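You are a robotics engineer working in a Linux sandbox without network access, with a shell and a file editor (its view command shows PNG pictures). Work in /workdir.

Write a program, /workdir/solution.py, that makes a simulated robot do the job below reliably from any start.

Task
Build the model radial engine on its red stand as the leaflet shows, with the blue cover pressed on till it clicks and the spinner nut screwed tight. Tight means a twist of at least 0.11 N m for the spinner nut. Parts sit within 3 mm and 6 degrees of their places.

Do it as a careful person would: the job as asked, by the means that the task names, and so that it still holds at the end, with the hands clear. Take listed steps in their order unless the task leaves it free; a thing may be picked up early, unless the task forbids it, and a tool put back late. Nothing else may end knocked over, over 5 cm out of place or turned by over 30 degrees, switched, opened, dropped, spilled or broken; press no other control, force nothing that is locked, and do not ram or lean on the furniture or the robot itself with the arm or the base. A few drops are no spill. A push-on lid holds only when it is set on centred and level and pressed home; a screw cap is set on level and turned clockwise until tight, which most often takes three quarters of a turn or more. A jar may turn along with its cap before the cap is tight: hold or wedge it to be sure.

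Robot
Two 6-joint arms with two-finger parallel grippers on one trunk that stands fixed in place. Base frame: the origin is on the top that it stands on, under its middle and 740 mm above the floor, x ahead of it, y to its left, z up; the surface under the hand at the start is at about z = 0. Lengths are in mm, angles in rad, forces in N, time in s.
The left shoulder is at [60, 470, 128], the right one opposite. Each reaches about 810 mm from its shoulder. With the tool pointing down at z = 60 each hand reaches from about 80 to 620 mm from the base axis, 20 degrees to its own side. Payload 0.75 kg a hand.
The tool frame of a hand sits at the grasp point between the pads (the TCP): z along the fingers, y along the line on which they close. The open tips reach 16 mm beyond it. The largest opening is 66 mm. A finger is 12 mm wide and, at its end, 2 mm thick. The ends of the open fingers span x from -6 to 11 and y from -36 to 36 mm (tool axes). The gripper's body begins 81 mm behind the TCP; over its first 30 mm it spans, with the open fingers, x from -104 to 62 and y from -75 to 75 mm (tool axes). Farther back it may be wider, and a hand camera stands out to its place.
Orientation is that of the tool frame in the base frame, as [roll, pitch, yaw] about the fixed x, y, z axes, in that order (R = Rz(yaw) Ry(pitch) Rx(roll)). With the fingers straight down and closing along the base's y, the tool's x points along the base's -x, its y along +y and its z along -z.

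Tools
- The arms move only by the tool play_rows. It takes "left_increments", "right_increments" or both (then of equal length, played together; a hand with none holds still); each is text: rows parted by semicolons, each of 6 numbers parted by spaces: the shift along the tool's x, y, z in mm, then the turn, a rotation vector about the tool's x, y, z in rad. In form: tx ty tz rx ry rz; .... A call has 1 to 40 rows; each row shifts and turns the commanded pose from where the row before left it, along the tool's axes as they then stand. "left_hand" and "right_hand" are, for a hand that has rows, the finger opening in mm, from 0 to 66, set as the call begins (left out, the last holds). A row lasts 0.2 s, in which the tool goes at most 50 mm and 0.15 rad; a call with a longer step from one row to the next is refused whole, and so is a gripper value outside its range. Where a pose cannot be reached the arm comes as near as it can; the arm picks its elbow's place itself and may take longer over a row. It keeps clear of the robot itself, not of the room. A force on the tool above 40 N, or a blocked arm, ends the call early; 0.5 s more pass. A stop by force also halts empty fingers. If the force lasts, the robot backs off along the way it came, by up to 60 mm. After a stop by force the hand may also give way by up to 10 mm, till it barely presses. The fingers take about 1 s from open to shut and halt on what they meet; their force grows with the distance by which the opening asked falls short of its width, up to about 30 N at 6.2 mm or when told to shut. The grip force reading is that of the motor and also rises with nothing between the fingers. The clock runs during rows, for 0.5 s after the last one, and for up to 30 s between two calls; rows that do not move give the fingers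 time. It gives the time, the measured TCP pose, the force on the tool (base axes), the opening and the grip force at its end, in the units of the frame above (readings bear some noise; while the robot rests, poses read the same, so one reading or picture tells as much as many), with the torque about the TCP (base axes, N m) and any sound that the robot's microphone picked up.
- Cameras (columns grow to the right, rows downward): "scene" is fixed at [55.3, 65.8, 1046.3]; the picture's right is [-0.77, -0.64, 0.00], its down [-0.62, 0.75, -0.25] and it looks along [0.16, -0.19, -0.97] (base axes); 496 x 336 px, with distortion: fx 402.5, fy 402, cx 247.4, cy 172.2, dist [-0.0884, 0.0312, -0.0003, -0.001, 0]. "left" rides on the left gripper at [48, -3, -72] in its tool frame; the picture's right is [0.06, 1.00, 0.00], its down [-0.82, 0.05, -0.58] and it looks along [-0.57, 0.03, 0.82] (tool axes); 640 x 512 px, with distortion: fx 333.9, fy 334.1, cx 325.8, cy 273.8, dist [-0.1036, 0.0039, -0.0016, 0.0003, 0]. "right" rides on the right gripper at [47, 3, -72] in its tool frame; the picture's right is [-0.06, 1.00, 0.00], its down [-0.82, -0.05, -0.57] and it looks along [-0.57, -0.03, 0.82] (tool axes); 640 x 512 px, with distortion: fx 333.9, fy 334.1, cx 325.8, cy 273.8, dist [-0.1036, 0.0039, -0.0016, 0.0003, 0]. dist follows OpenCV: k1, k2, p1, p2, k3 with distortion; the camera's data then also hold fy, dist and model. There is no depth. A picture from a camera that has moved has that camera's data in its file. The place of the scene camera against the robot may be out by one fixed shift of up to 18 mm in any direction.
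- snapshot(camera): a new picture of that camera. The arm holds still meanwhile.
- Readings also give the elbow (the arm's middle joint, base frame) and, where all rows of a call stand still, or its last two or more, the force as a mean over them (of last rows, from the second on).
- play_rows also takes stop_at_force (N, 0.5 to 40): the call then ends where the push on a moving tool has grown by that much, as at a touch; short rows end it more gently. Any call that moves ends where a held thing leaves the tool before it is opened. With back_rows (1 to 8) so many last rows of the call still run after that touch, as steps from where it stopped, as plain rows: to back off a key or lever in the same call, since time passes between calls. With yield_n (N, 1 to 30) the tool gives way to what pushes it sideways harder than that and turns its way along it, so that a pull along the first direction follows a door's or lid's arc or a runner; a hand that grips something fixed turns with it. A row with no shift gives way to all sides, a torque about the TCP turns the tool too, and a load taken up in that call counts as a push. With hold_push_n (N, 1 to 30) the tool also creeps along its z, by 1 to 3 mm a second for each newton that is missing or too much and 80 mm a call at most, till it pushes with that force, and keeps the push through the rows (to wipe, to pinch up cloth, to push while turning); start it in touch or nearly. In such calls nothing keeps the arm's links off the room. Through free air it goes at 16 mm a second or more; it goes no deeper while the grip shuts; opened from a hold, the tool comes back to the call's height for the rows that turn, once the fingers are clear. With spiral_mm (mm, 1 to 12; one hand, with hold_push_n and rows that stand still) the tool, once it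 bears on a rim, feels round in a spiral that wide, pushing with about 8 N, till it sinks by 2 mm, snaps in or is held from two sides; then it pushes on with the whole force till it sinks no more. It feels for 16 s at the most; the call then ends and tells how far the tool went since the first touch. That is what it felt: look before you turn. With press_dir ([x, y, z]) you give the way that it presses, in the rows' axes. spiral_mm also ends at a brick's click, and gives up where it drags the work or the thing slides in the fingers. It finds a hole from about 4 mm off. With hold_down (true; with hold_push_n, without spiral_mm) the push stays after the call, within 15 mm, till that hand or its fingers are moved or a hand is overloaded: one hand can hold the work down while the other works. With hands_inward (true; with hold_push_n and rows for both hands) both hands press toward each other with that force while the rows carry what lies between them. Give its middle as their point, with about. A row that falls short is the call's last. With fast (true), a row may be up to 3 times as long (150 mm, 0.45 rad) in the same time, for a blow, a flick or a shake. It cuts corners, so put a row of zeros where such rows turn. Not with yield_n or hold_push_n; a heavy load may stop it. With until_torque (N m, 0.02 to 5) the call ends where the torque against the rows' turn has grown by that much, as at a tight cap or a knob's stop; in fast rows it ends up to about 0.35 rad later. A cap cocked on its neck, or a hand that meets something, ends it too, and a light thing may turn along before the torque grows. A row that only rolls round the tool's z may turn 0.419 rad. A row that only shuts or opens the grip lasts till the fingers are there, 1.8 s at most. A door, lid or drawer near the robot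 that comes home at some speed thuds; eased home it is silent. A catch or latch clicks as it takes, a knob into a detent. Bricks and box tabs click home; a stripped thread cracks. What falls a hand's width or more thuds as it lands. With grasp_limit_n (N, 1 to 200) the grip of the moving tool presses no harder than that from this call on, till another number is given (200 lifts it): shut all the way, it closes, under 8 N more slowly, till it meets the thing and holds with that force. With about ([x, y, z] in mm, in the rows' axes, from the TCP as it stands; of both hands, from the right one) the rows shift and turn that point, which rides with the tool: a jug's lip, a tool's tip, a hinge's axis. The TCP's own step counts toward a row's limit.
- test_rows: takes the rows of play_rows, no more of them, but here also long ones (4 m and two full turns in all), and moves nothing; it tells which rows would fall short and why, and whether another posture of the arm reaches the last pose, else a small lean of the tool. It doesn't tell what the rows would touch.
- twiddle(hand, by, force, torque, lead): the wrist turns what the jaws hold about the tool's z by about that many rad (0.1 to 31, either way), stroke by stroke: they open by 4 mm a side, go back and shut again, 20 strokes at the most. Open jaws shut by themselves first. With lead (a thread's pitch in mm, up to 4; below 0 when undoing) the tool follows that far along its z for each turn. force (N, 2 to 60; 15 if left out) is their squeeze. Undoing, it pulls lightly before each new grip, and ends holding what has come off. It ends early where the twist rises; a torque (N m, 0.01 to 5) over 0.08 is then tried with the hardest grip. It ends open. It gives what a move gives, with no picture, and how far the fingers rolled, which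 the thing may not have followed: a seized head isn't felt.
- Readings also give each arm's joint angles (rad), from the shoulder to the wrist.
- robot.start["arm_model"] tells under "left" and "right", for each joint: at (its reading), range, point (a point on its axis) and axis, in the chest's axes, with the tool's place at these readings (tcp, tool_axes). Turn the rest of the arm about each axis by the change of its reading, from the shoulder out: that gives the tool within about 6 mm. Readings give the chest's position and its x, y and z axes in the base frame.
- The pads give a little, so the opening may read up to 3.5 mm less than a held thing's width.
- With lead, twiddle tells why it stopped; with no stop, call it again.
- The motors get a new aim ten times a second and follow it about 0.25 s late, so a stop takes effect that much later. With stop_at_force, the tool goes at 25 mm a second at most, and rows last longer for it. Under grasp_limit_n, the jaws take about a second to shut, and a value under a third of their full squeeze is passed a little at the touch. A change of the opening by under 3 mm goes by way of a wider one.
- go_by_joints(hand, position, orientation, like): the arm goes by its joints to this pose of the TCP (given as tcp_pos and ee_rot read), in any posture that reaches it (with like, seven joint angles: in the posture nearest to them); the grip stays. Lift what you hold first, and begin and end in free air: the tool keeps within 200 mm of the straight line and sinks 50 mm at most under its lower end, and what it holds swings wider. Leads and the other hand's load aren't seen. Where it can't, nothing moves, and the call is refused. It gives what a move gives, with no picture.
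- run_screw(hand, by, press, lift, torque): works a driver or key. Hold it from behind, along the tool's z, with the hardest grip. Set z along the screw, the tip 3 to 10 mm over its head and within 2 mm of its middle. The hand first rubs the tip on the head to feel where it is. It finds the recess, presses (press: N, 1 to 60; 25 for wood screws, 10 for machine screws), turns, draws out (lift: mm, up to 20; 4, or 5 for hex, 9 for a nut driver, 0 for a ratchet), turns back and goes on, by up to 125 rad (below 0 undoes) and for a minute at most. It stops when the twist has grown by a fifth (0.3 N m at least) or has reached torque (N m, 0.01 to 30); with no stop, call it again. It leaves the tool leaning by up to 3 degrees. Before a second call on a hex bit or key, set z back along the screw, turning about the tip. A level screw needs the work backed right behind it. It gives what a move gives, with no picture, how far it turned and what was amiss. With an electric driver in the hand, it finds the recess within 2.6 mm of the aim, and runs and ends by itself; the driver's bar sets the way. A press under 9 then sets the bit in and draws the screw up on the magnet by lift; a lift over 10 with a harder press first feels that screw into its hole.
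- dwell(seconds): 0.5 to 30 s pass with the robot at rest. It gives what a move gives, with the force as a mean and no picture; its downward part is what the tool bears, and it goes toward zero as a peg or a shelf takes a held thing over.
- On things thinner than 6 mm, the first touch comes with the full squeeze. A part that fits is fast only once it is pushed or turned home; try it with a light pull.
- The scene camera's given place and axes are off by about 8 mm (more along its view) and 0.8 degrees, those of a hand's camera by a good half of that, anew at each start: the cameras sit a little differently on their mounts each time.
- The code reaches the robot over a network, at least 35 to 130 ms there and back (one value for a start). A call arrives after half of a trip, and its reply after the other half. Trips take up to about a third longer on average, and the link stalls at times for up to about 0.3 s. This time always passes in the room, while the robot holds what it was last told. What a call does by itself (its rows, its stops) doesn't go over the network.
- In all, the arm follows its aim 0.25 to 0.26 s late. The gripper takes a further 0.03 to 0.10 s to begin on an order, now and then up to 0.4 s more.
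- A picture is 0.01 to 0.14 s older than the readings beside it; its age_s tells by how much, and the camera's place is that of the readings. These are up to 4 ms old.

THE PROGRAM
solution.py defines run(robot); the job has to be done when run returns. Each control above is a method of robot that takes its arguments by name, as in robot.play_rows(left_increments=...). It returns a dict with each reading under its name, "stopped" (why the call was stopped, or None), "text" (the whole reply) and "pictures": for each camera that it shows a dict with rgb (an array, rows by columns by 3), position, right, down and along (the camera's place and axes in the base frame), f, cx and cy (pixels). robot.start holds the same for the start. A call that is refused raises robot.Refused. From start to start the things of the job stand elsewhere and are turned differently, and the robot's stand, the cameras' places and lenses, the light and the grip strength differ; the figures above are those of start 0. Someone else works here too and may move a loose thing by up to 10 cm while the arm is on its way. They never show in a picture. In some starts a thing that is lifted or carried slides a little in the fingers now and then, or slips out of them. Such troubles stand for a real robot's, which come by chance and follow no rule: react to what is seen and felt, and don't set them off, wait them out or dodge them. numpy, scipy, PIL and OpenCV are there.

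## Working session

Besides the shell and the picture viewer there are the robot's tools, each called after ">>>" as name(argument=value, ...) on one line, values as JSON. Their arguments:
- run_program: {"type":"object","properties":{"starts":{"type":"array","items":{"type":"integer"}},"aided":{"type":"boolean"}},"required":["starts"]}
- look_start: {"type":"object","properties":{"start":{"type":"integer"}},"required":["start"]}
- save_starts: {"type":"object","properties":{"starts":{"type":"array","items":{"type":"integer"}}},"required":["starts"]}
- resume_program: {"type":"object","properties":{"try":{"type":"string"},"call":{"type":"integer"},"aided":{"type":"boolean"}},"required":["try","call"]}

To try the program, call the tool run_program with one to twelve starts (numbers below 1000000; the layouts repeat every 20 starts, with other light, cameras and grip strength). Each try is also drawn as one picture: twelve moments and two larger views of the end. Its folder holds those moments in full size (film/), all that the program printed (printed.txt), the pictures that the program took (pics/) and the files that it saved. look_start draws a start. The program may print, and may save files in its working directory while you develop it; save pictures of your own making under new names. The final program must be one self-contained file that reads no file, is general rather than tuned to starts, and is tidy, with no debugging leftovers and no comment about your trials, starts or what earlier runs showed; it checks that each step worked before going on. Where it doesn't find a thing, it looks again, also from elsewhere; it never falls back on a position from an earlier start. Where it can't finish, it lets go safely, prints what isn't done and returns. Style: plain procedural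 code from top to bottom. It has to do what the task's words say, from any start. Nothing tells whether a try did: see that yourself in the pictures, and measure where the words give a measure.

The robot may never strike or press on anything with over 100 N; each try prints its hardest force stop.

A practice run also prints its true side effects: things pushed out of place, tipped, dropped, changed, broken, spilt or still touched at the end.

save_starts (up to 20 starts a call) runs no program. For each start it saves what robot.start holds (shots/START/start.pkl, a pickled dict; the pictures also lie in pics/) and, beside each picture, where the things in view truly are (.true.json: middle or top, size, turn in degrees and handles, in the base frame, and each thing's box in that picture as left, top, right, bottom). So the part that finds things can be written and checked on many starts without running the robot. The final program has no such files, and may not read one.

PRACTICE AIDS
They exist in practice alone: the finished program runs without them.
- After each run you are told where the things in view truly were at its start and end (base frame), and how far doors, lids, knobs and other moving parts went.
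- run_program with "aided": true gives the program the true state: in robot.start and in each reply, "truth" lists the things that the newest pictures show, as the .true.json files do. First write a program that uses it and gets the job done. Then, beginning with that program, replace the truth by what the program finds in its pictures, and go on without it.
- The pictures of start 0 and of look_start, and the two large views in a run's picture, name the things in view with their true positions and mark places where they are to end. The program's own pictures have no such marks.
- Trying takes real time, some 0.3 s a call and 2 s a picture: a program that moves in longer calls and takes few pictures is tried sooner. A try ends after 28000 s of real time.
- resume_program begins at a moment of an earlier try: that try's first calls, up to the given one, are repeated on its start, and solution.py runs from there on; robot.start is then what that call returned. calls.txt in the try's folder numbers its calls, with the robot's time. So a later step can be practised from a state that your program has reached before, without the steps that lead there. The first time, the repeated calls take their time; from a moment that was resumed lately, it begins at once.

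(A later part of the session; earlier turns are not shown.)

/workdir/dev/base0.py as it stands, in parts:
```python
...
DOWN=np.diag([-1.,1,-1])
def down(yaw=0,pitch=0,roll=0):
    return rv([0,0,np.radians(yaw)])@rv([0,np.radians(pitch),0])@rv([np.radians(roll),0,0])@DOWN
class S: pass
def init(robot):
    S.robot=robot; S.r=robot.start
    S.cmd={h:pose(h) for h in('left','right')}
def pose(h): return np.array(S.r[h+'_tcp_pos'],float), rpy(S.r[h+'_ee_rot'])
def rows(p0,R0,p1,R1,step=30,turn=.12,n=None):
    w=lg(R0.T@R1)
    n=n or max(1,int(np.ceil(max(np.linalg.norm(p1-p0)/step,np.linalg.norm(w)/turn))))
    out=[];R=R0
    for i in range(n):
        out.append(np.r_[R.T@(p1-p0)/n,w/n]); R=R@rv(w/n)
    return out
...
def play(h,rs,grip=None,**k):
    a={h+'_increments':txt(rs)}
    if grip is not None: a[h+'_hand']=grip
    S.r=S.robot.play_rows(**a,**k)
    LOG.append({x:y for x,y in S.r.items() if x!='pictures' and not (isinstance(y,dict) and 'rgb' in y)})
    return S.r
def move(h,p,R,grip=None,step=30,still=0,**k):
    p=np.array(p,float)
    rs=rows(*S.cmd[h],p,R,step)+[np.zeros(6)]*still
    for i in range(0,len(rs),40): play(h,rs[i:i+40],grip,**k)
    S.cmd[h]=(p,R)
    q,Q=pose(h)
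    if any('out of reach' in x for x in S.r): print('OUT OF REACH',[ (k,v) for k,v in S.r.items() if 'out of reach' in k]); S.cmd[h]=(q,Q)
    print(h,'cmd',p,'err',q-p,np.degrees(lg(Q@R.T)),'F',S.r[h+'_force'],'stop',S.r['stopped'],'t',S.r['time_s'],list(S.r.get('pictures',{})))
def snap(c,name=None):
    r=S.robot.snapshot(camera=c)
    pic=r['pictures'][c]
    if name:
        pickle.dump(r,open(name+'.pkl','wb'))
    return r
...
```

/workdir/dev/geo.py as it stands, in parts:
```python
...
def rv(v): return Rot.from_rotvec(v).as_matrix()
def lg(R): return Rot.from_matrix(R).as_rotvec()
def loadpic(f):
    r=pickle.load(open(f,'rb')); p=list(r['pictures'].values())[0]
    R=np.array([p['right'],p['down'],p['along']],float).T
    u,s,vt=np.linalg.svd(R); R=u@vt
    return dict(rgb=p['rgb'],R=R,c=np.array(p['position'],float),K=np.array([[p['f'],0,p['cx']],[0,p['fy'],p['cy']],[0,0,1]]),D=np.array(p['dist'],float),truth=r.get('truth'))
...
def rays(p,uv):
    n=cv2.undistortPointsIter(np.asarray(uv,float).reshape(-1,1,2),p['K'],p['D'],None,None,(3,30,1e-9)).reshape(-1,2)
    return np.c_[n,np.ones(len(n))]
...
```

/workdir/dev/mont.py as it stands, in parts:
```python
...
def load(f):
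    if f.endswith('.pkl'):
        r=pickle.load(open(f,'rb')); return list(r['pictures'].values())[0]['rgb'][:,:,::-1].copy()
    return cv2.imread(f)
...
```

View /workdir/v/a.png

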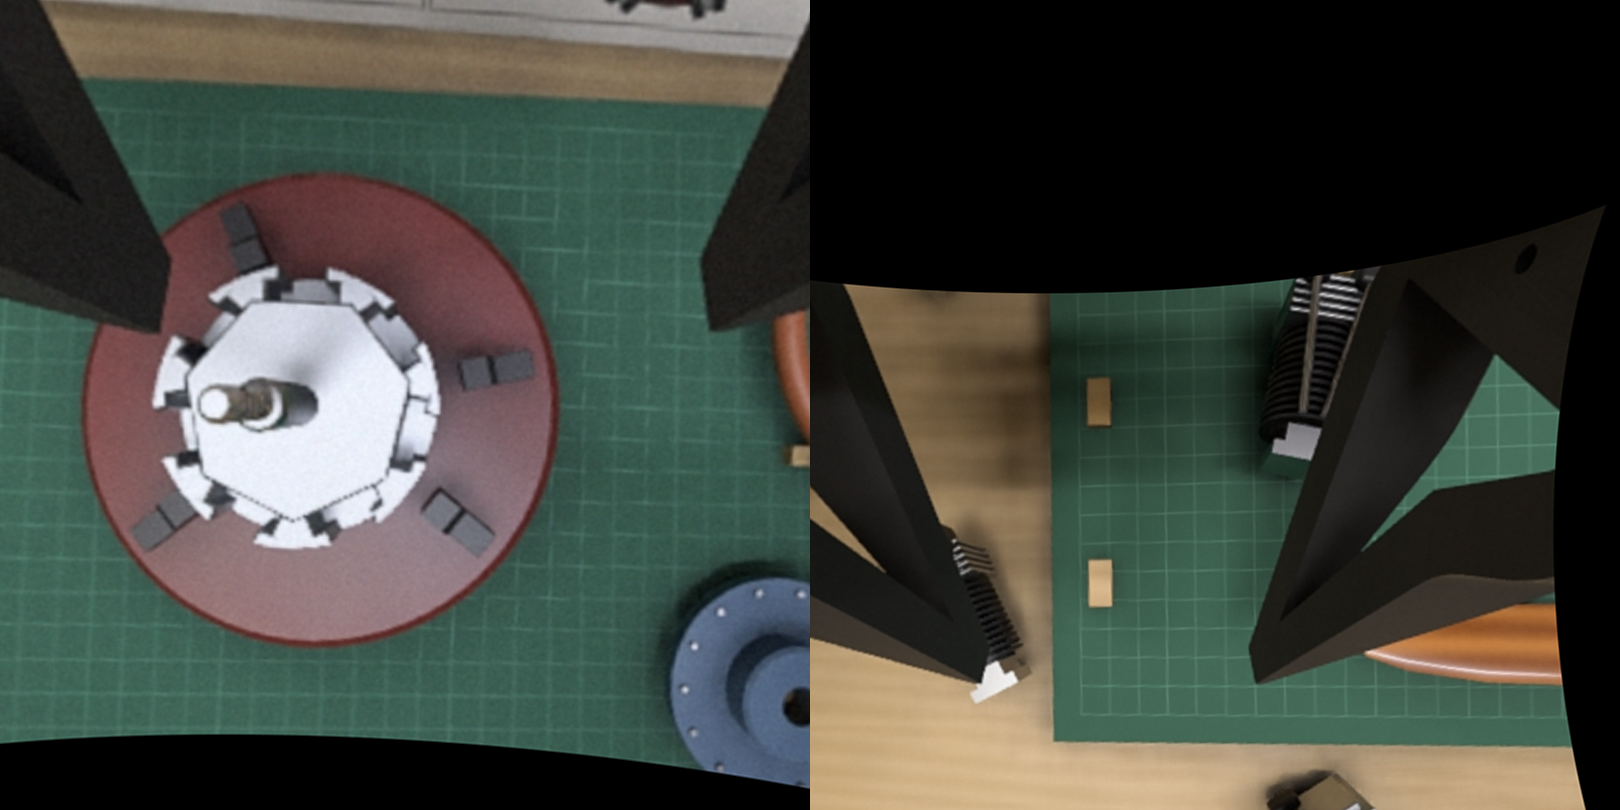

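```bash
cd /workdir/dev; cat >> geo.py <<'EOF'
MAT=11.
def green(rgb):
    f=cv2.GaussianBlur(rgb.astype('f4'),(0,0),1.5)+4
    r,g,b=f[...,0],f[...,1],f[...,2]
    return (g>1.22*r)&(g>1.04*b)&(b>0.55*g)&(g>16)
def ridges(p):
    m=cv2.erode(green(p['rgb']).astype('u1'),np.ones((7,7),'u1'))>0
    L=np.log(p['rgb'].astype('f4')@np.float32([.4,.35,.25])+8)
    G=cv2.GaussianBlur(L,(0,0),1.1)
    gx,gy=cv2.Sobel(G,-1,1,0,scale=1/8),cv2.Sobel(G,-1,0,1,scale=1/8)
    xx,xy,yy=[cv2.GaussianBlur(cv2.Sobel(G,-1,a,b,scale=1/4),(0,0),.6) for a,b in((2,0),(1,1),(0,2))]
    d=np.hypot((xx-yy)/2,xy); lam=(xx+yy)/2-d
    a=.5*np.arctan2(-2*xy,yy-xx); nx,ny=np.cos(a),np.sin(a)
    t=-(gx*nx+gy*ny)/np.minimum(lam,-1e-6)
    ok=m&(np.abs(t)<.55)&(lam<0)&(d>-.33*lam)
    if ok.sum()<100: return None
    ok&=-lam>max(np.percentile(-lam[ok],45),.004)
    v,u=np.nonzero(ok)
    c2=cv2.GaussianBlur(np.where(lam<0,(yy-xx)*d,0),(0,0),2.2)[ok]; s2=cv2.GaussianBlur(np.where(lam<0,-2*xy*d,0),(0,0),2.2)[ok]
    a=.5*np.arctan2(s2,c2)
    uv=np.c_[u+(t*nx)[ok],v+(t*ny)[ok]]
    r=rays(p,uv); r2=rays(p,uv+np.c_[-np.sin(a),np.cos(a)])
    return r,r2-r,-lam[ok]
def grid_pose(p,R,c,origin=(5,0),dbg=False):
    out=ridges(p)
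    if out is None: return None
    r,t,w=out
    if len(r)>5000:
        k=np.random.RandomState(0).choice(len(r),5000,False); r,t,w=r[k],t[k],w[k]
    n=np.cross(r,t); n/=np.linalg.norm(n,axis=1)[:,None]
    R0=R
    for s in (.15,.1,.06,.05,.04,.04):
        N=n@R.T; ax=(np.abs(N[:,1])<np.abs(N[:,0])).astype(int); E=np.eye(3)[ax]
        e=(N*E).sum(1); J=np.cross(N,E); W=1/(1+(e/s)**2)**2
        R=rv(-np.linalg.solve((J.T*W)@J+np.eye(3)*.3,(J.T*W)@e+.3*lg(R@R0.T)))@R
    D=r@R.T; keep=(np.abs(e)<.17)&(D[:,2]<-.2)
    r,ax,D=r[keep],1-ax[keep],D[keep]; idx=np.arange(len(r))
    if min((ax==0).sum(),(ax==1).sum())<40: return None
    h0=c[2]-MAT
    G=D[:,:2]/-D[:,2:]
    mid=np.median(G,0); dist=np.linalg.norm(G-mid,axis=1)*h0
    rad=max(np.percentile(dist,30),30); wt=np.exp(-(dist/rad)**2)
    hs=h0+np.arange(-30,30,.5); hs=hs[hs>.6*h0]
    Z=[np.exp(2j*np.pi/10*hs[:,None]*G[ax==a,a][None])@wt[ax==a] for a in(0,1)]
    k=np.argmax(np.abs(Z[0])+np.abs(Z[1]))
    c1=np.array([0,0,hs[k]+MAT])
    for a in(0,1):
        v=origin[a]-np.angle(Z[a][k])*10/2/np.pi
        c1[a]=v+10*np.round((c[a]-v)/10)
    c=c1; R1=R
    for grow,s in((1,2),(1,1.5),(1.4,1.5),(2,1.2),(3,1),(5,.8),(9,.6),(9,.5),(9,.4)):
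        D=r@R.T; lam=(MAT-c[2])/D[:,2]; V=D*lam[:,None]; X=c+V
        e=(X[idx,ax]-np.array(origin)[ax]+5)%10-5
        A=np.eye(3)[ax]; A[:,2]=-V[idx,ax]/V[:,2]
        J=np.c_[A,np.cross(V,A)]
        mm=np.linalg.norm(A,axis=1)*lam/150
        W=np.exp(-(dist/rad/grow)**2)/(1+(e/s/np.maximum(mm,.8))**2)**2/mm**2
        P=np.diag([.01,.01,.01,2e4,2e4,2e4])/grow**2
        H=(J.T*W)@J+P
        d=-np.linalg.solve(H,(J.T*W)@e+P@np.r_[c-c1,lg(R@R1.T)])
        c=c+d[:3]; R=rv(d[3:])@R
    good=np.abs(e)<.5*np.maximum(mm,1)
    cov=np.linalg.inv(H)*.3**2
    return dict(R=R,c=c,n=int(good.sum()),frac=good.mean(),rms=np.sqrt(np.mean((e/mm)[good]**2)),sd=np.sqrt(np.diag(cov)))
EOF
python3 - <<'EOF'
from geo import *
import glob,time
for f in sorted(glob.glob('../runs/004_start16/*[0-9].pkl')):
    p=loadpic(f); t=time.time(); g=grid_pose(p,p['R'],p['c']); t=time.time()-t
    if g is None: print(f[-10:],None); continue
    print(f.split('/')[-1].ljust(10),p['c'],'dc',g['c']-p['c'],'dR',np.degrees(lg(g['R']@p['R'].T)),g['n'],'%.2f %.2f'%(g['frac'],g['rms']),'sd %.2f %.2f'%(g['sd'][:3].max(),np.degrees(g['sd'][3:].max())),'%.2fs'%t)
EOF
```

```text
case0.pkl  [378.1 -82.7 253.7] dc [ -4.3   -6.96 -13.41] dR [-2.61 -3.2   1.47] 4085 0.97 0.18 sd 0.11 0.03 0.08s
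case1.pkl  [282.7 -44.7 181.7] dc [-8.22  8.8  -9.18] dR [-2.32 -4.06  4.11] 3494 0.91 0.18 sd 0.06 0.02 0.05s
case2.pkl  [ 305.6 -109.1  182.9] dc [-3.22  4.33 -7.  ] dR [-2.67 -3.94  4.33] 3335 0.91 0.16 sd 0.05 0.02 0.05s
case3.pkl  [ 366.4 -140.7  195. ] dc [-13.83   2.03  -4.17] dR [-2.97 -3.96  4.2 ] 3791 0.93 0.16 sd 0.06 0.02 0.05s
case4.pkl  [ 294.8 -181.2  130. ] dc [ 7.7   0.18 -3.93] dR [-2.94 -4.11  5.84] 3184 0.84 0.19 sd 0.04 0.02 0.05s
case5.pkl  [ 393.5 -208.4  123.6] dc [ 1.29 -5.23 -6.38] dR [-3.52 -3.66  5.39] 2821 0.83 0.17 sd 0.04 0.02 0.04s
case6.pkl  [ 491.4 -156.4  123.4] dc [-4.92  7.02 -7.57] dR [-3.29 -3.48  3.75] 2944 0.82 0.17 sd 0.04 0.02 0.04s
cyl0.pkl   [238.8 193.  146.1] dc [-5.05  1.63  5.81] dR [ 3.09  0.07 -0.48] 3953 0.93 0.13 sd 0.07 0.02 0.04s
cyl1.pkl   [165.5 190.  107.8] dc [-5.59  2.71  4.05] dR [ 1.93 -0.95  0.57] 3459 0.88 0.16 sd 0.04 0.02 0.04s
cyl2.pkl   [200.8 257.9 109.6] dc [-0.5  -3.01  3.14] dR [-2.87  2.39 -1.96] 1577 0.41 0.27 sd 0.08 0.03 0.05s
cyl3.pkl   [239.6 281.1  97.1] dc [ 1.39 -4.65  3.75] dR [ 1.45  0.89 -0.23] 3636 0.87 0.14 sd 0.04 0.01 0.05s
cyl4.pkl   [293.3 252.  113. ] dc [ 4.37 -4.24  4.76] dR [1.93 0.67 0.16] 3297 0.87 0.14 sd 0.05 0.02 0.05s
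cyl5.pkl   [154.4 128.4 141.8] dc [-4.09  0.73  7.67] dR [ 2.44 -1.79  0.04] 1982 0.97 0.15 sd 0.10 0.03 0.03s
cyl6.pkl   [113.  189.2 109.5] dc [-5.23  5.    4.84] dR [ 1.6  -1.12  0.44] 2509 0.93 0.16 sd 0.06 0.02 0.04s
cyl7.pkl   [226.6  -3.7 194.8] dc [-4.89 -0.51  3.9 ] dR [ 3.59 -1.28  0.57] 4201 0.97 0.14 sd 0.06 0.02 0.05s
cyl8.pkl   [135.5  28.6 145.7] dc [-5.53  2.27  4.53] dR [ 1.85 -1.5   0.97] 3481 0.91 0.15 sd 0.05 0.02 0.05s
leaf0.pkl  [ 399.2 -150.2  210.6] dc [ -0.29  -7.69 -18.22] dR [3.91 4.19 5.75] 79 0.72 0.17 sd 3.87 0.95 0.02s
/leaf1.pkl None
/leaf2.pkl None
leaf3.pkl  [ 400.4 -139.4  118. ] dc [-4.4   2.88 -3.77] dR [-3.83 -3.89  5.17] 2148 0.70 0.18 sd 0.16 0.09 0.04s
leaf4.pkl  [396.5 -91.3 126.4] dc [-5.09  2.95 -3.61] dR [-3.68 -4.12  4.7 ] 2151 0.74 0.15 sd 0.16 0.08 0.04s
part0.pkl  [ 288.9 -183.6  157.6] dc [  5.88   5.47 -13.97] dR [-2.34 -2.85  5.5 ] 3081 0.83 0.17 sd 0.04 0.01 0.05s
part1.pkl  [ 202.1 -181.4  115.2] dc [-4.57  7.93 -6.9 ] dR [-1.99 -3.38  6.32] 2873 0.82 0.19 sd 0.03 0.01 0.05s
part2.pkl  [ 284.9 -279.1  153. ] dc [  7.48   4.48 -12.67] dR [-2.79 -2.01  6.13] 2862 0.79 0.16 sd 0.06 0.02 0.05s
part3.pkl  [ 198.3 -278.1  113.3] dc [-2.99  6.32 -7.01] dR [-2.59 -2.95  6.61] 2475 0.77 0.20 sd 0.04 0.02 0.05s
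part4.pkl  [ 220.3 -204.3  155.4] dc [ -3.54   3.72 -14.06] dR [-1.91 -2.88  6.03] 2769 0.83 0.17 sd 0.06 0.03 0.05s
part5.pkl  [ 132.8 -200.4  113.7] dc [-3.92 -2.19 -6.57] dR [-1.16 -3.45  6.54] 2368 0.79 0.18 sd 0.05 0.02 0.04s
part6.pkl  [ 153.2 -203.6  138.7] dc [ -3.24   2.17 -13.86] dR [-1.14 -2.83  6.59] 1510 0.76 0.18 sd 0.11 0.06 0.03s
part7.pkl  [  63.9 -201.9   97.9] dc [ 3.4  -0.09 -8.89] dR [ 0.01 -4.14  6.24] 772 0.65 0.26 sd 0.20 0.05 0.02s
```

```bash
cd /workdir/dev; cat >> geo.py <<'EOF'
def rpy(r): return Rot.from_euler('xyz', r).as_matrix()
JI=[0,1,3,4,5,6]
class Arm:
    def __init__(s,start,h):
        m=start['arm_model'][h]; s.at=np.array(m['at'])[JI]; s.rng=np.array(m['range'])[JI]
        o=np.array(start['chest position'],float); A=np.array(start['chest axes'],float).T
        s.pt=np.array(m['point'])[JI]@A.T+o; ax=np.array(m['axis'])[JI]@A.T; s.ax=ax/np.linalg.norm(ax,axis=1)[:,None]
        s.p=A@np.array(m['tcp'])+o; u,_,vt=np.linalg.svd(A@np.array(m['tool_axes']).T); s.R=u@vt
    def fk(s,q,jac=False):
        R=np.eye(3);t=np.zeros(3);P=[];A=[]
        for a,p,d in zip(s.ax,s.pt,q-s.at):
            P.append(R@p+t);A.append(R@a); Q=rv(a*d); t=t+R@(p-Q@p); R=R@Q
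        p=R@s.p+t; R=R@s.R
        if not jac: return p,R
        P=np.array(P);A=np.array(A)
        return p,R,np.vstack([np.cross(A,p-P).T,A.T]),P,A
    def ik(s,p,R,q):
        q=np.array(q,float)
        for i in range(30):
            p1,R1,J,_,_=s.fk(q,True); e=np.r_[p-p1,lg(R@R1.T)]
            d=np.linalg.solve(J,e); q+=d*min(1,.4/np.abs(d).max()) if np.abs(d).max()>0 else 0
            if np.abs(d).max()<1e-7: break
        return q
EOF
python3 - <<'EOF'
from geo import *
st=pickle.load(open('../shots/16/start.pkl','rb'))
L=pickle.load(open('../runs/004_start16/log.pkl','rb'))
for h in('left','right'):
    a=Arm(st,h); print(h,a.at)
    q0=np.zeros(6); p,R,J,P,A=a.fk(q0,True); print(p,R,P,A,sep='\n')
    E=[]
    for r in L:
        q=np.array(r[h+'_joint angles'])[JI]; p,R=a.fk(q)
        E.append(np.r_[p-r[h+'_tcp_pos'],np.degrees(lg(R@rpy(r[h+'_ee_rot']).T))])
    print(np.mean(E,0),np.std(E,0),np.abs(E).max(0))
EOF
```

```text
left [0.92 0.36 1.06 0.   1.74 0.91]
[119.22 470.13 927.71]
[[ 1.  0. -0.]
 [-0.  1. -0.]
 [ 0.  0.  1.]]
[[ 59.71 470.12  80.  ]
 [ 59.71 470.12 128.  ]
 [119.31 470.15 428.07]
 [119.41 470.19 628.02]
 [119.35 470.17 727.98]
 [119.31 470.1  832.69]]
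[[ 0.  0. -1.]
 [-0.  1.  0.]
 [-0.  1. -0.]
 [-0. -0. -1.]
 [-0.  1. -0.]
 [-0.  0. -1.]]
[-0.19  0.14  0.08  0.02 -0.    0.03] [0.17 0.19 0.24 0.06 0.05 0.05] [0.62 0.61 0.58 0.17 0.1  0.1 ]
right [0.86 0.02 1.39 0.   1.74 0.86]
[ 119.55 -469.83  927.76]
[[ 1. -0. -0.]
 [ 0.  1. -0.]
 [ 0.  0.  1.]]
[[  60.09 -469.88   80.  ]
 [  60.09 -469.88  128.  ]
 [ 119.6  -469.87  428.  ]
 [ 119.61 -469.86  628.08]
 [ 119.6  -469.92  728.05]
 [ 119.6  -469.85  832.75]]
[[ 0.  0.  1.]
 [-0.  1.  0.]
 [-0.  1. -0.]
 [ 0.  0.  1.]
 [-0.  1.  0.]
 [ 0. -0.  1.]]
[-0.03  0.23  0.01 -0.02  0.01 -0.  ] [0.18 0.21 0.36 0.05 0.06 0.05] [0.58 1.03 0.83 0.16 0.13 0.14]
```

```bash
cd /workdir; cat > dev/kin.py <<'EOF'
SIDE={'left':1,'right':-1}
UP,OFF,FORE,TOOL=300.,59.5,300.,199.75
def rz(a): return np.array([[np.cos(a),-np.sin(a),0],[np.sin(a),np.cos(a),0],[0,0,1]])
def ry(a): return np.array([[np.cos(a),0,np.sin(a)],[0,1,0],[-np.sin(a),0,np.cos(a)]])
def fk(h,q,full=False):
    """q in right-arm sense (joints 1,4,6 of the left arm are mirrored in readings)"""
    p=np.array([60.,470*SIDE[h],128]); P=[p,p]; R=rz(q[0]); A=[R[:,2],R[:,1]]
    R=R@ry(q[1]); p=p+R@[OFF,0,UP]; P.append(p); A.append(R[:,1])
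    R=R@ry(q[2]); p=p+R@[0,0,FORE]; P+=[p,p,p]; A.append(R[:,2])
    R=R@rz(q[3]); A.append(R[:,1]); R=R@ry(q[4]); A.append(R[:,2]); R=R@rz(q[5]); p=p+R[:,2]*TOOL
    return (p,R,np.array(P),np.array(A)) if full else (p,R)
def ik(h,p,R):
    w=p-R[:,2]*TOOL-[60.,470*SIDE[h],128]; a=np.arctan2(w[1],w[0]); r=np.hypot(w[0],w[1]); d=np.hypot(r,w[2]); U=np.hypot(UP,OFF)
    b=np.arctan2(OFF,UP); g=np.arccos(np.clip((d*d-U*U-FORE*FORE)/(2*U*FORE),-1,1))
    q1=np.arctan2(r,w[2])-np.arctan2(FORE*np.sin(g),U+FORE*np.cos(g))-b; q2=g+b
    M=(rz(a)@ry(q1+q2)).T@R
    return np.array([a,q1,q2,np.arctan2(M[1,2],M[0,2]),np.arccos(np.clip(M[2,2],-1,1)),np.arctan2(M[2,1],-M[2,0])])
EOF
cat dev/base0.py dev/kin.py > solution.py; cat >> solution.py <<'EOF'
def run(robot):
    init(robot)
    D=[]
    def rec(h,tag):
        D.append(dict(h=h,tag=tag,qc=ik(h,*S.cmd[h]),q=ik(h,*pose(h)),j=S.r[h+'_joint angles'],F=S.r[h+'_force'],T=S.r[h+'_ft_torque'],t=S.r['time_s']))
    for h in ('left','right'):
        rec(h,'start'); play(h,[np.zeros(6)]*2); rec(h,'still')
    for h,p in (('right',[250,-300,230]),('left',[300,200,200])):
        S.r=robot.go_by_joints(hand=h,position=p,orientation=[np.pi,0,np.pi]); S.cmd[h]=(np.array(p,float),DOWN); rec(h,'gbj')
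    print(S.r['text'])
    h='left'
    for k,(p,R) in enumerate([([300,200,120],down(0)),([390,70,170],down(-60,10)),([200,250,90],down(40))]):
        move(h,p,R); q0=ik(h,*S.cmd[h]); print(q0,S.r[h+'_joint angles'])
        for s in list(range(1,9))+list(range(7,-9,-1))+list(range(-7,1)):
            p1,R1=fk(h,q0+s*np.array([.003,-.004,.004,.004,.004,.004]))
            play(h,rows(*S.cmd[h],p1,R1)); S.cmd[h]=(p1,R1); rec(h,'stair%d'%k)
        S.r=robot.dwell(seconds=3); rec(h,'stair%d'%k)
    pickle.dump(D,open('fric.pkl','wb'))
    rs=np.random.RandomState(1); K=[]
    for h in ('left','right'):
        s=SIDE[h]; n=0
        while n<26:
            p=np.array([rs.uniform(200,420),s*rs.uniform(-30,250),rs.uniform(170,200)])
            if abs(p[1])>150 or p[0]<240: p[2]=rs.uniform(80,160)
            R=down(-s*50+rs.uniform(-130,130),rs.uniform(-20,25),rs.uniform(-8,8))
            q=ik(h,p,R)
            if np.linalg.norm(fk(h,q)[0]-p)>.01 or q[2]<.45 or q[4]>2.1 or abs(q[5])>2.8: continue
            a=S.cmd[h][0]; q0=ik(h,*S.cmd[h])
            qs=[q0+(q-q0)*t+np.array([0,-.2,.1,0,0,0])*np.sin(np.pi*t) for t in np.linspace(0,1,31)]
            ps=[fk(h,x) for x in qs]
            play(h,[r for u,v in zip(ps,ps[1:]) for r in rows(*u,*v,n=1)][:40]) if np.abs(q-q0).max()<3.5 else None
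            if np.abs(q-q0).max()>=3.5: continue
            S.cmd[h]=(p,R); n+=1
            if any('out of reach' in x for x in S.r) or S.r['stopped']: print('OOR',S.r['stopped']); S.cmd[h]=pose(h)
            r=snap(h); K.append(dict(h=h,qc=q,q=ik(h,*pose(h)),qprev=qs[-2],pose=pose(h),pic=r['pictures'][h],F=S.r[h+'_force']))
        move(h,S.cmd[h][0]+[0,0,30],S.cmd[h][1])
        S.r=robot.go_by_joints(hand=h,position=[250,300*s,250],orientation=[np.pi,0,np.pi]); S.cmd[h]=(np.array([250,300*s,250.]),DOWN)
    pickle.dump(K,open('kin.pkl','wb'))
EOF
```

```text
(no output)
```

>>> run_program(starts=[3,12])

```text
start 3: the program ran to its end; ended at 467 s after 214 calls; force stops 0; side effects: none; picture: runs/005_start3/film.png
truly, at the start (base frame, mm): exhaust ring middle [401.0, -196.0, 23.0], turned -90.0 degrees; finned cylinder middle [435.0, 140.0, 25.0], turned -15.0 degrees; finned cylinder middle [458.0, 333.0, 14.0], turned -86.0 degrees; finned cylinder middle [378.0, 246.0, 26.0], turned -134.0 degrees; finned cylinder middle [509.0, 267.0, 14.0], turned 12.0 degrees; finned cylinder middle [177.0, -31.0, 14.0], turned -100.0 degrees; finned cylinder middle [308.0, 168.0, 27.0], turned -35.0 degrees; finned cylinder middle [259.0, 310.0, 14.0], turned -123.0 degrees; ignition ring middle [289.0, -232.0, 23.0], turned -90.0 degrees; gear housing middle [161.0, -203.0, 9.0], turned 51.0 degrees; wooden propeller middle [188.0, 165.0, 13.0], turned -91.0 degrees; hub spacer middle [223.0, -128.0, 22.0], turned -90.0 degrees; blue cover middle [293.0, -136.0, 28.0], turned -90.0 degrees; spinner nut middle [223.0, -184.0, 30.0], turned -90.0 degrees; crankcase middle [373.0, 0.0, 73.0], turned -90.0 degrees; engine project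 board middle [335.0, 0.0, 13.0], turned -90.0 degrees
truly, at the end (base frame, mm): exhaust ring middle [401.0, -196.0, 23.0], turned -90.0 degrees; finned cylinder middle [435.0, 140.0, 25.0], turned -15.0 degrees; finned cylinder middle [458.0, 333.0, 14.0], turned -86.0 degrees; finned cylinder middle [378.0, 246.0, 26.0], turned -134.0 degrees; finned cylinder middle [509.0, 267.0, 14.0], turned 12.0 degrees; finned cylinder middle [177.0, -31.0, 14.0], turned -100.0 degrees; finned cylinder middle [308.0, 168.0, 27.0], turned -35.0 degrees; finned cylinder middle [259.0, 310.0, 14.0], turned -123.0 degrees; ignition ring middle [289.0, -232.0, 23.0], turned -90.0 degrees; gear housing middle [161.0, -203.0, 9.0], turned 51.0 degrees; wooden propeller middle [188.0, 165.0, 13.0], turned -91.0 degrees; hub spacer middle [223.0, -128.0, 22.0], turned -90.0 degrees; blue cover middle [293.0, -136.0, 28.0], turned -90.0 degrees; spinner nut middle [223.0, -184.0, 30.0], turned -90.0 degrees; red tape gun middle [369.0, -556.0, 29.0], turned 10.0 degrees; crankcase middle [373.0, 0.0, 73.0], turned -90.0 degrees
time_s: 4.9
left_tcp_pos: [300.9, 197.8, 188.6]
left_ee_rot: [3.117, -0.021, -3.142]
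left_force: [10.9, -12.6, 3.7]
left_ft_torque: [0.32, 0.15, 0.01]
left_grip_width: 65.9
left_finger_force: 0.0
left_joint angles: [0.846, 0.042, 0.0, 1.653, 0.0, 1.478, 0.845]
left_elbow: [108.0, 416.0, 425.0]
right_tcp_pos: [250.7, -298.1, 224.1]
right_ee_rot: [-3.124, -0.021, -3.142]
right_force: [7.5, 8.3, 4.3]
right_ft_torque: [-0.13, 0.32, -0.03]
right_grip_width: 65.9
right_finger_force: 0.2
right_joint angles: [0.733, -0.319, 0.0, 1.916, 0.002, 1.573, 0.731]
right_elbow: [32.1, -494.8, 432.2]
chest position: [-0.0, 0.1, 128.0]
chest axes: [[1.0, 0.0, 0.0], [0.0, 1.0, 0.0], [0.0, 0.0, 1.0]]
left cmd [300. 200. 120.] err [ 0.7 -0.4  1.3] [0.09 0.17 0.03] F [0.2, -0.7, 6.7] stop None t 6.2 []
[-0.84  0.07  1.86  0.    1.22 -0.84] [0.843, 0.072, 0.0, 1.847, 0.002, 1.229, 0.841]
left cmd [390.  70. 170.] err [-1.2  0.5 -6.4] [0.66 0.62 0.42] F [-16.2, 20.8, -7.6] stop None t 39.4 []
[-0.89  0.86  0.42  0.03  2.04  0.17] [0.892, 0.859, 0.0, 0.442, -0.026, 2.032, -0.159]
left cmd [200. 250.  90.] err [-0.2  0.  -7.5] [ 1.37  1.   -0.2 ] F [7.4, -11.0, 0.3] stop None t 74.2 []
[-1.   -0.2   2.28  0.    1.07 -1.7 ] [1.004, -0.171, 0.0, 2.272, 0.003, 1.07, 1.696]
OUT OF REACH [('left hand out of reach, approached as far as the arm can', 'row 1 (row 1: the arm is stretched; short by 17.0 mm and 0.0 rad)')]
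left cmd [402.12  80.57 228.9 ] err [  0.48  -0.77 -22.3 ] [0.73 0.59 0.14] F [-9.8, 8.7, -2.7] stop None t 283.6 []
right cmd [ 312.45 -121.47  228.78] err [ -1.05  -2.23 -10.28] [-0.64  0.54  0.14] F [-11.2, -8.2, -6.7] stop None t 464.4 []

start 12: the program ran to its end; ended at 452 s after 214 calls; force stops 0; side effects: none; picture: runs/005_start12/film.png
truly, at the start (base frame, mm): exhaust ring middle [401.0, -196.0, 23.0], turned -90.0 degrees; finned cylinder middle [437.0, 237.0, 25.0], turned -90.0 degrees; finned cylinder middle [279.0, 208.0, 25.0], turned 162.0 degrees; finned cylinder middle [204.0, 139.0, 25.0], turned 30.0 degrees; finned cylinder middle [432.0, 124.0, 25.0], turned 97.0 degrees; finned cylinder middle [203.0, 277.0, 25.0], turned -70.0 degrees; finned cylinder middle [153.0, 70.0, 12.0], turned 61.0 degrees; finned cylinder middle [351.0, 152.0, 25.0], turned 130.0 degrees; ignition ring middle [289.0, -232.0, 23.0], turned -90.0 degrees; gear housing middle [340.0, -297.0, 9.0], turned 130.0 degrees; wooden propeller middle [427.0, 319.0, 6.0], turned -5.0 degrees; hub spacer middle [223.0, -128.0, 22.0], turned -90.0 degrees; blue cover middle [154.0, -273.0, 10.0], turned -69.0 degrees; spinner nut middle [223.0, -184.0, 30.0], turned -90.0 degrees; crankcase middle [373.0, 0.0, 73.0], turned -90.0 degrees; engine project board middle [335.0, 0.0, 13.0], turned -90.0 degrees
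truly, at the end (base frame, mm): exhaust ring middle [401.0, -196.0, 23.0], turned -90.0 degrees; finned cylinder middle [437.0, 237.0, 25.0], turned -90.0 degrees; finned cylinder middle [279.0, 208.0, 25.0], turned 162.0 degrees; finned cylinder middle [204.0, 139.0, 25.0], turned 30.0 degrees; finned cylinder middle [432.0, 124.0, 25.0], turned 97.0 degrees; finned cylinder middle [203.0, 277.0, 25.0], turned -70.0 degrees; finned cylinder middle [153.0, 70.0, 12.0], turned 61.0 degrees; finned cylinder middle [351.0, 152.0, 25.0], turned 130.0 degrees; ignition ring middle [289.0, -232.0, 23.0], turned -90.0 degrees; gear housing middle [340.0, -297.0, 9.0], turned 130.0 degrees; wooden propeller middle [427.0, 319.0, 6.0], turned -5.0 degrees; hub spacer middle [223.0, -128.0, 22.0], turned -90.0 degrees; blue cover middle [154.0, -273.0, 10.0], turned -69.0 degrees; spinner nut middle [223.0, -184.0, 30.0], turned -90.0 degrees; red tape gun middle [369.0, -556.0, 29.0], turned 10.0 degrees; crankcase middle [373.0, 0.0, 73.0], turned -90.0 degrees
time_s: 5.1
left_tcp_pos: [301.0, 197.6, 188.6]
left_ee_rot: [3.117, -0.021, -3.138]
left_force: [10.4, -11.3, 4.5]
left_ft_torque: [0.32, 0.28, 0.03]
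left_grip_width: 66.0
left_finger_force: 0.0
left_joint angles: [0.846, 0.044, 0.0, 1.651, 0.0, 1.48, 0.848]
left_elbow: [108.1, 416.0, 424.9]
right_tcp_pos: [251.0, -298.5, 224.4]
right_ee_rot: [-3.128, -0.018, -3.138]
right_force: [7.1, 7.9, 4.3]
right_ft_torque: [-0.1, 0.08, -0.02]
right_grip_width: 66.0
right_finger_force: 0.1
right_joint angles: [0.73, -0.323, 0.0, 1.918, 0.002, 1.569, 0.726]
right_elbow: [30.9, -496.2, 431.1]
chest position: [-0.0, -0.2, 128.0]
chest axes: [[1.0, 0.0, 0.0], [0.0, 1.0, 0.0], [0.0, 0.0, 1.0]]
left cmd [300. 200. 120.] err [-0.4  1.1  0.3] [0.09 0.   0.15] F [0.8, -1.9, 4.4] stop None t 6.2 []
[-0.84  0.07  1.86  0.    1.22 -0.84] [0.843, 0.065, 0.0, 1.859, 0.0, 1.22, 0.845]
left cmd [390.  70. 170.] err [ 0.9  1.8 -6.3] [0.53 0.28 0.37] F [-15.5, 19.5, -7.3] stop None t 37.3 []
[-0.89  0.86  0.42  0.03  2.04  0.17] [0.888, 0.85, 0.0, 0.456, -0.031, 2.019, -0.164]
left cmd [200. 250.  90.] err [ 1.9  1.2 -5.8] [ 1.54  1.07 -0.2 ] F [7.1, -9.7, 0.8] stop None t 70.4 []
[-1.   -0.2   2.28  0.    1.07 -1.7 ] [0.995, -0.171, 0.0, 2.265, 0.002, 1.08, 1.686]
OUT OF REACH [('left hand out of reach, approached as far as the arm can', 'row 1 (row 1: joint 5 at its end (1 is at the shoulder); short by 18.0 mm and 0.0 rad)')]
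left cmd [402.12  80.57 228.9 ] err [  0.48  -1.77 -23.9 ] [0.84 0.71 0.22] F [-5.1, 3.6, -0.1] stop None t 273.1 []
right cmd [ 312.45 -121.47  228.78] err [-2.45 -2.23 -9.98] [-0.76  0.51 -0.13] F [-10.4, -9.6, -5.7] stop None t 449.8 []
```

```bash
ls /workdir/runs
```

```text
002_start4
003_start6
004_start16
005_start12
005_start3
```

```bash
cd /workdir; ls -la --time-style=full-iso runs/005_start3/{solution.py,fric.pkl,kin.pkl} runs/005_start12/{solution.py,fric.pkl,kin.pkl}; python3 - <<'EOF'
import pickle,numpy as np
np.set_printoptions(precision=1,suppress=True,linewidth=170)
D=pickle.load(open('runs/005_start3/fric.pkl','rb'))
for d in D[:6]: print(d['h'],d['tag'],(d['q']-d['qc'])*1000)
for k in range(3):
    E=[d for d in D if d['tag']=='stair%d'%k]; q0=E[-1]['qc']; print(k,np.round(q0,2))
    for i,d in enumerate(E):
        if k==0 or i%2: print((d['qc']-q0)*1000,(d['q']-q0)*1000,np.array(d['F']))
EOF
```

```text
-rw-r--r-- 1 agent agent    34251 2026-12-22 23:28:05.753445017 +0000 runs/005_start12/fric.pkl
-rw-r--r-- 1 agent agent 51165830 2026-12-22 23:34:00.146416721 +0000 runs/005_start12/kin.pkl
-rw-r--r-- 1 agent agent     5729 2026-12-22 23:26:30.710704958 +0000 runs/005_start12/solution.py
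-rw-r--r-- 1 agent agent    34251 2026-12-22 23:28:10.472743083 +0000 runs/005_start3/fric.pkl
-rw-r--r-- 1 agent agent 51165830 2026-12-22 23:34:03.994416883 +0000 runs/005_start3/kin.pkl
-rw-r--r-- 1 agent agent     5729 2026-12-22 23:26:31.374245522 +0000 runs/005_start3/solution.py
left start [0. 0. 0. 0. 0. 0.]
left still [-0.1  0.3 -0.8 -0.   0.5 -0.1]
right start [-0.7 -0.5  0.3 -0.   0.2 -0.7]
right still [ 0.3 -1.2  1.1 -1.5 -1.3  0. ]
right gbj [ 3.8 25.8 -3.4  1.   4.9  5.2]
left gbj [-2.5 32.5 -1.3  0.6  1.1 -1.9]
0 [-0.8  0.1  1.9  0.   1.2 -0.8]
[ 3. -4.  4.  4.  4.  4.] [ 6.   4.1 -1.  -2.3  5.   6.4] [ 1.5 -3.1  4.7]
[ 6. -8.  8.  8.  8.  8.] [5.1 4.2 4.6 5.7 4.6 4.7] [ 3.8 -4.2  2.3]
[  9. -12.  12.  12.  12.  12.] [ 6.7  4.2  8.3 11.4  9.6 11.4] [ 3.8 -5.6  1.4]
[ 12. -16.  16.  16.  16.  16.] [10.7  4.7 17.1 11.8 10.8 15.3] [ 6.4 -8.5  2.2]
[ 15. -20.  20.  20.  20.  20.] [13.2  3.9 19.5 17.7 15.2 15.9] [ 4.3 -4.9 -1.7]
[ 18. -24.  24.  24.  24.  24.] [18.2  3.8 26.1 21.6 17.8 25.6] [ 8.9 -9.6 -0.4]
[ 21. -28.  28.  28.  28.  28.] [18.9  4.1 26.7 26.  22.7 25.9] [ 6.5 -9.7 -1.4]
[ 24. -32.  32.  32.  32.  32.] [22.   0.9 32.1 27.4 24.7 26.6] [  9.8 -11.5  -1.6]
[ 21. -28.  28.  28.  28.  28.] [22.5  0.2 32.9 27.5 24.5 27.1] [ 3.6 -3.1 -4.5]
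[ 18. -24.  24.  24.  24.  24.] [20.9 -0.1 32.2 24.4 25.5 27.6] [ 0.8 -0.9 -3.9]
[ 15. -20.  20.  20.  20.  20.] [20.1 -0.  30.9 23.  25.2 28.3] [-4.7  6.  -4.1]
[ 12. -16.  16.  16.  16.  16.] [14.3 -0.4 26.  21.1 20.8 16. ] [-5.1  6.3 -2.1]
[  9. -12.  12.  12.  12.  12.] [13.1 -0.7 25.2 17.6 16.9 17.9] [-5.5  7.4 -2.7]
[ 6. -8.  8.  8.  8.  8.] [11.5 -0.8 21.3  7.3 10.6 14.8] [-4.9  7.2 -1.5]
[ 3. -4.  4.  4.  4.  4.] [ 7.3 -0.8 16.6  6.7  9.   8.7] [-8.4 10.3 -2.8]
[0. 0. 0. 0. 0. 0.] [ 3.9  1.6 13.7  4.   2.3  8.1] [-5.8  8.1  0.6]
[-3.  4. -4. -4. -4. -4.] [ 2.1  8.2  7.  -5.1  0.5  2.3] [-8.8  9.9 -2.5]
[-6.  8. -8. -8. -8. -8.] [-1.8  9.2  5.3 -6.1 -7.3 -1.2] [-5.   6.5  0.4]
[ -9.  12. -12. -12. -12. -12.] [-7.1 15.5 -1.1 -5.4 -9.5 -6.7] [-9.  10.3 -2.1]
[-12.  16. -16. -16. -16. -16.] [ -8.1  20.1  -8.4 -13.6  -8.  -11.9] [-9.2 10.9 -1.8]
[-15.  20. -20. -20. -20. -20.] [-13.6  22.5 -10.2 -14.5 -17.3 -15.1] [-3.5  5.3  1.6]
[-18.  24. -24. -24. -24. -24.] [-14.1  26.3 -10.5 -22.3 -18.7 -19.7] [-8.7 10.5 -0.9]
[-21.  28. -28. -28. -28. -28.] [-16.8  29.7 -15.3 -23.  -25.9 -22.1] [-5.1  6.7  1.2]
[-24.  32. -32. -32. -32. -32.] [-21.4  36.  -20.9 -32.1 -26.2 -29.5] [-9.5 11.6 -2.1]
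[-21.  28. -28. -28. -28. -28.] [-21.7  35.7 -19.8 -28.1 -28.8 -32.2] [-1.7  2.9  1.9]
[-18.  24. -24. -24. -24. -24.] [-20.1  36.1 -20.  -28.1 -28.9 -30.6] [ 4.6 -4.2  4.1]
[-15.  20. -20. -20. -20. -20.] [-18.7  36.4 -20.2 -21.7 -24.8 -24.5] [ 3.8 -5.9  2.1]
[-12.  16. -16. -16. -16. -16.] [-14.5  36.8 -15.8 -20.9 -22.4 -20.6] [ 7.3 -8.7 -0.2]
[ -9.  12. -12. -12. -12. -12.] [-12.1  35.3 -12.3 -14.9 -13.1 -12.3] [ 1.8 -3.6 -2.4]
[-6.  8. -8. -8. -8. -8.] [ -8.1  36.3 -11.9 -11.3  -9.2  -8.6] [ 7.5 -9.9  0.6]
[-3.  4. -4. -4. -4. -4.] [-7.9 34.6 -8.2 -5.6 -6.5 -9.3] [  8.7 -10.1  -1.1]
[0. 0. 0. 0. 0. 0.] [-3.  36.5 -5.9 -4.5 -3.5 -5.8] [  9.  -12.8  -0.6]
[0. 0. 0. 0. 0. 0.] [-2.3 33.5 -3.7 -2.2 -0.5  0.3] [ 7.  -8.  -2.1]
1 [-0.9  0.9  0.4  0.   2.   0.2]
[ 6. -8.  8.  8.  8.  8.] [ 4.  11.1  1.   3.5 10.2  1.6] [-4.7  3.9 -1.4]
[ 12. -16.  16.  16.  16.  16.] [10.2 11.9 20.7 12.3 13.6 13.1] [ 13.6 -17.    5.5]
[ 18. -24.  24.  24.  24.  24.] [17.3 11.3 25.5 20.3 20.3 21.6] [ 15.9 -18.    6.1]
[ 24. -32.  32.  32.  32.  32.] [23.5  8.  38.3 27.7 26.7 30.7] [ 18.1 -22.    6. ]
[ 18. -24.  24.  24.  24.  24.] [21.9  7.8 23.3 25.7 28.  28.9] [ 11.6 -13.9   5.9]
[ 12. -16.  16.  16.  16.  16.] [14.9 10.8  3.3 19.6 25.8 17.9] [ 8.3 -8.7  6.6]
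[ 6. -8.  8.  8.  8.  8.] [  8.7  19.2 -19.1   9.4  30.3  11.4] [-17.3  21.1  -8.7]
[0. 0. 0. 0. 0. 0.] [ 3.4 16.2  0.4  6.5  7.2  4.2] [-15.6  20.6  -7.5]
[-6.  8. -8. -8. -8. -8.] [ -2.5  26.6 -19.7  -5.2   4.5  -6.6] [-13.6  17.1  -6.3]
[-12.  16. -16. -16. -16. -16.] [ -9.8  30.5 -18.1 -11.2 -10.3 -13.6] [ 6.  -6.4  6.5]
[-18.  24. -24. -24. -24. -24.] [-16.1  33.5  -7.6 -23.3 -30.4 -23. ] [-10.2  12.4  -3.8]
[-24.  32. -32. -32. -32. -32.] [-21.6  40.5   5.7 -31.9 -49.6 -32.1] [ 12.  -15.    6.3]
[-18.  24. -24. -24. -24. -24.] [-20.8  49.9  -7.1 -27.3 -31.7 -29.8] [ 1.8 -3.1 -0.7]
[-12.  16. -16. -16. -16. -16.] [-12.5  46.  -15.8 -19.3 -14.9 -18.3] [  7.2 -10.    2.8]
[-6.  8. -8. -8. -8. -8.] [ -7.   46.3   7.7 -11.7 -13.5 -10.2] [ 18.7 -24.3   6.8]
[0. 0. 0. 0. 0. 0.] [ -0.8  39.3  22.7  -3.1 -10.5  -2.7] [ 20.1 -27.1   5.2]
2 [-1.  -0.2  2.3 -0.   1.1 -1.7]
[ 6. -8.  8.  8.  8.  8.] [ 3.3 22.5  7.4  5.8  2.6  5.8] [  6.7 -10.4  -2.7]
[ 12. -16.  16.  16.  16.  16.] [10.6  9.9 14.4 15.  11.  13.6] [  6.5 -11.5  -3.5]
[ 18. -24.  24.  24.  24.  24.] [18.1  1.4 23.2 22.5 19.2 26.2] [ 5.  -9.4 -2.9]
[ 24. -32.  32.  32.  32.  32.] [24.9 -7.7 29.3 29.6 33.6 32.5] [ 3.6 -7.  -1.9]
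[ 18. -24.  24.  24.  24.  24.] [19.4 -8.6 31.5 26.4 28.2 27.6] [-1.3  1.4 -2. ]
[ 12. -16.  16.  16.  16.  16.] [14.5 -8.  27.  16.4 23.4 16.9] [-3.9  6.9 -2.6]
[ 6. -8.  8.  8.  8.  8.] [ 7.3 -6.8 20.7 10.3 11.9 12.7] [-5.6  9.9 -0.8]
[0. 0. 0. 0. 0. 0.] [ 3.9  0.8  8.9  1.6 11.2  6.6] [-5.2 10.4 -0.5]
[-6.  8. -8. -8. -8. -8.] [-0.3  6.1  7.  -5.9 -5.1 -0.8] [-5.9 11.  -0.9]
[-12.  16. -16. -16. -16. -16.] [ -9.3  17.7  -4.3 -16.5 -11.9 -13.6] [-5.6 10.2 -0.7]
[-18.  24. -24. -24. -24. -24.] [-13.2  28.  -12.8 -24.  -18.  -15.8] [-5.8 10.3 -1.8]
[-24.  32. -32. -32. -32. -32.] [-23.6  35.1 -21.9 -28.2 -24.1 -31.1] [-5.5 10.7  0. ]
[-18.  24. -24. -24. -24. -24.] [-18.8  34.3 -22.6 -27.6 -26.5 -26.7] [ 2.  -4.8  0.6]
[-12.  16. -16. -16. -16. -16.] [-14.   35.3 -18.5 -18.7 -23.1 -22.1] [  4.5 -10.1  -0.4]
[-6.  8. -8. -8. -8. -8.] [ -7.3  31.6  -9.3 -11.7 -15.1 -11.9] [  6.4 -11.3  -1.8]
[0. 0. 0. 0. 0. 0.] [-2.5 28.9 -3.3 -3.2 -5.2 -4.4] [  5.6 -12.   -2.6]
```

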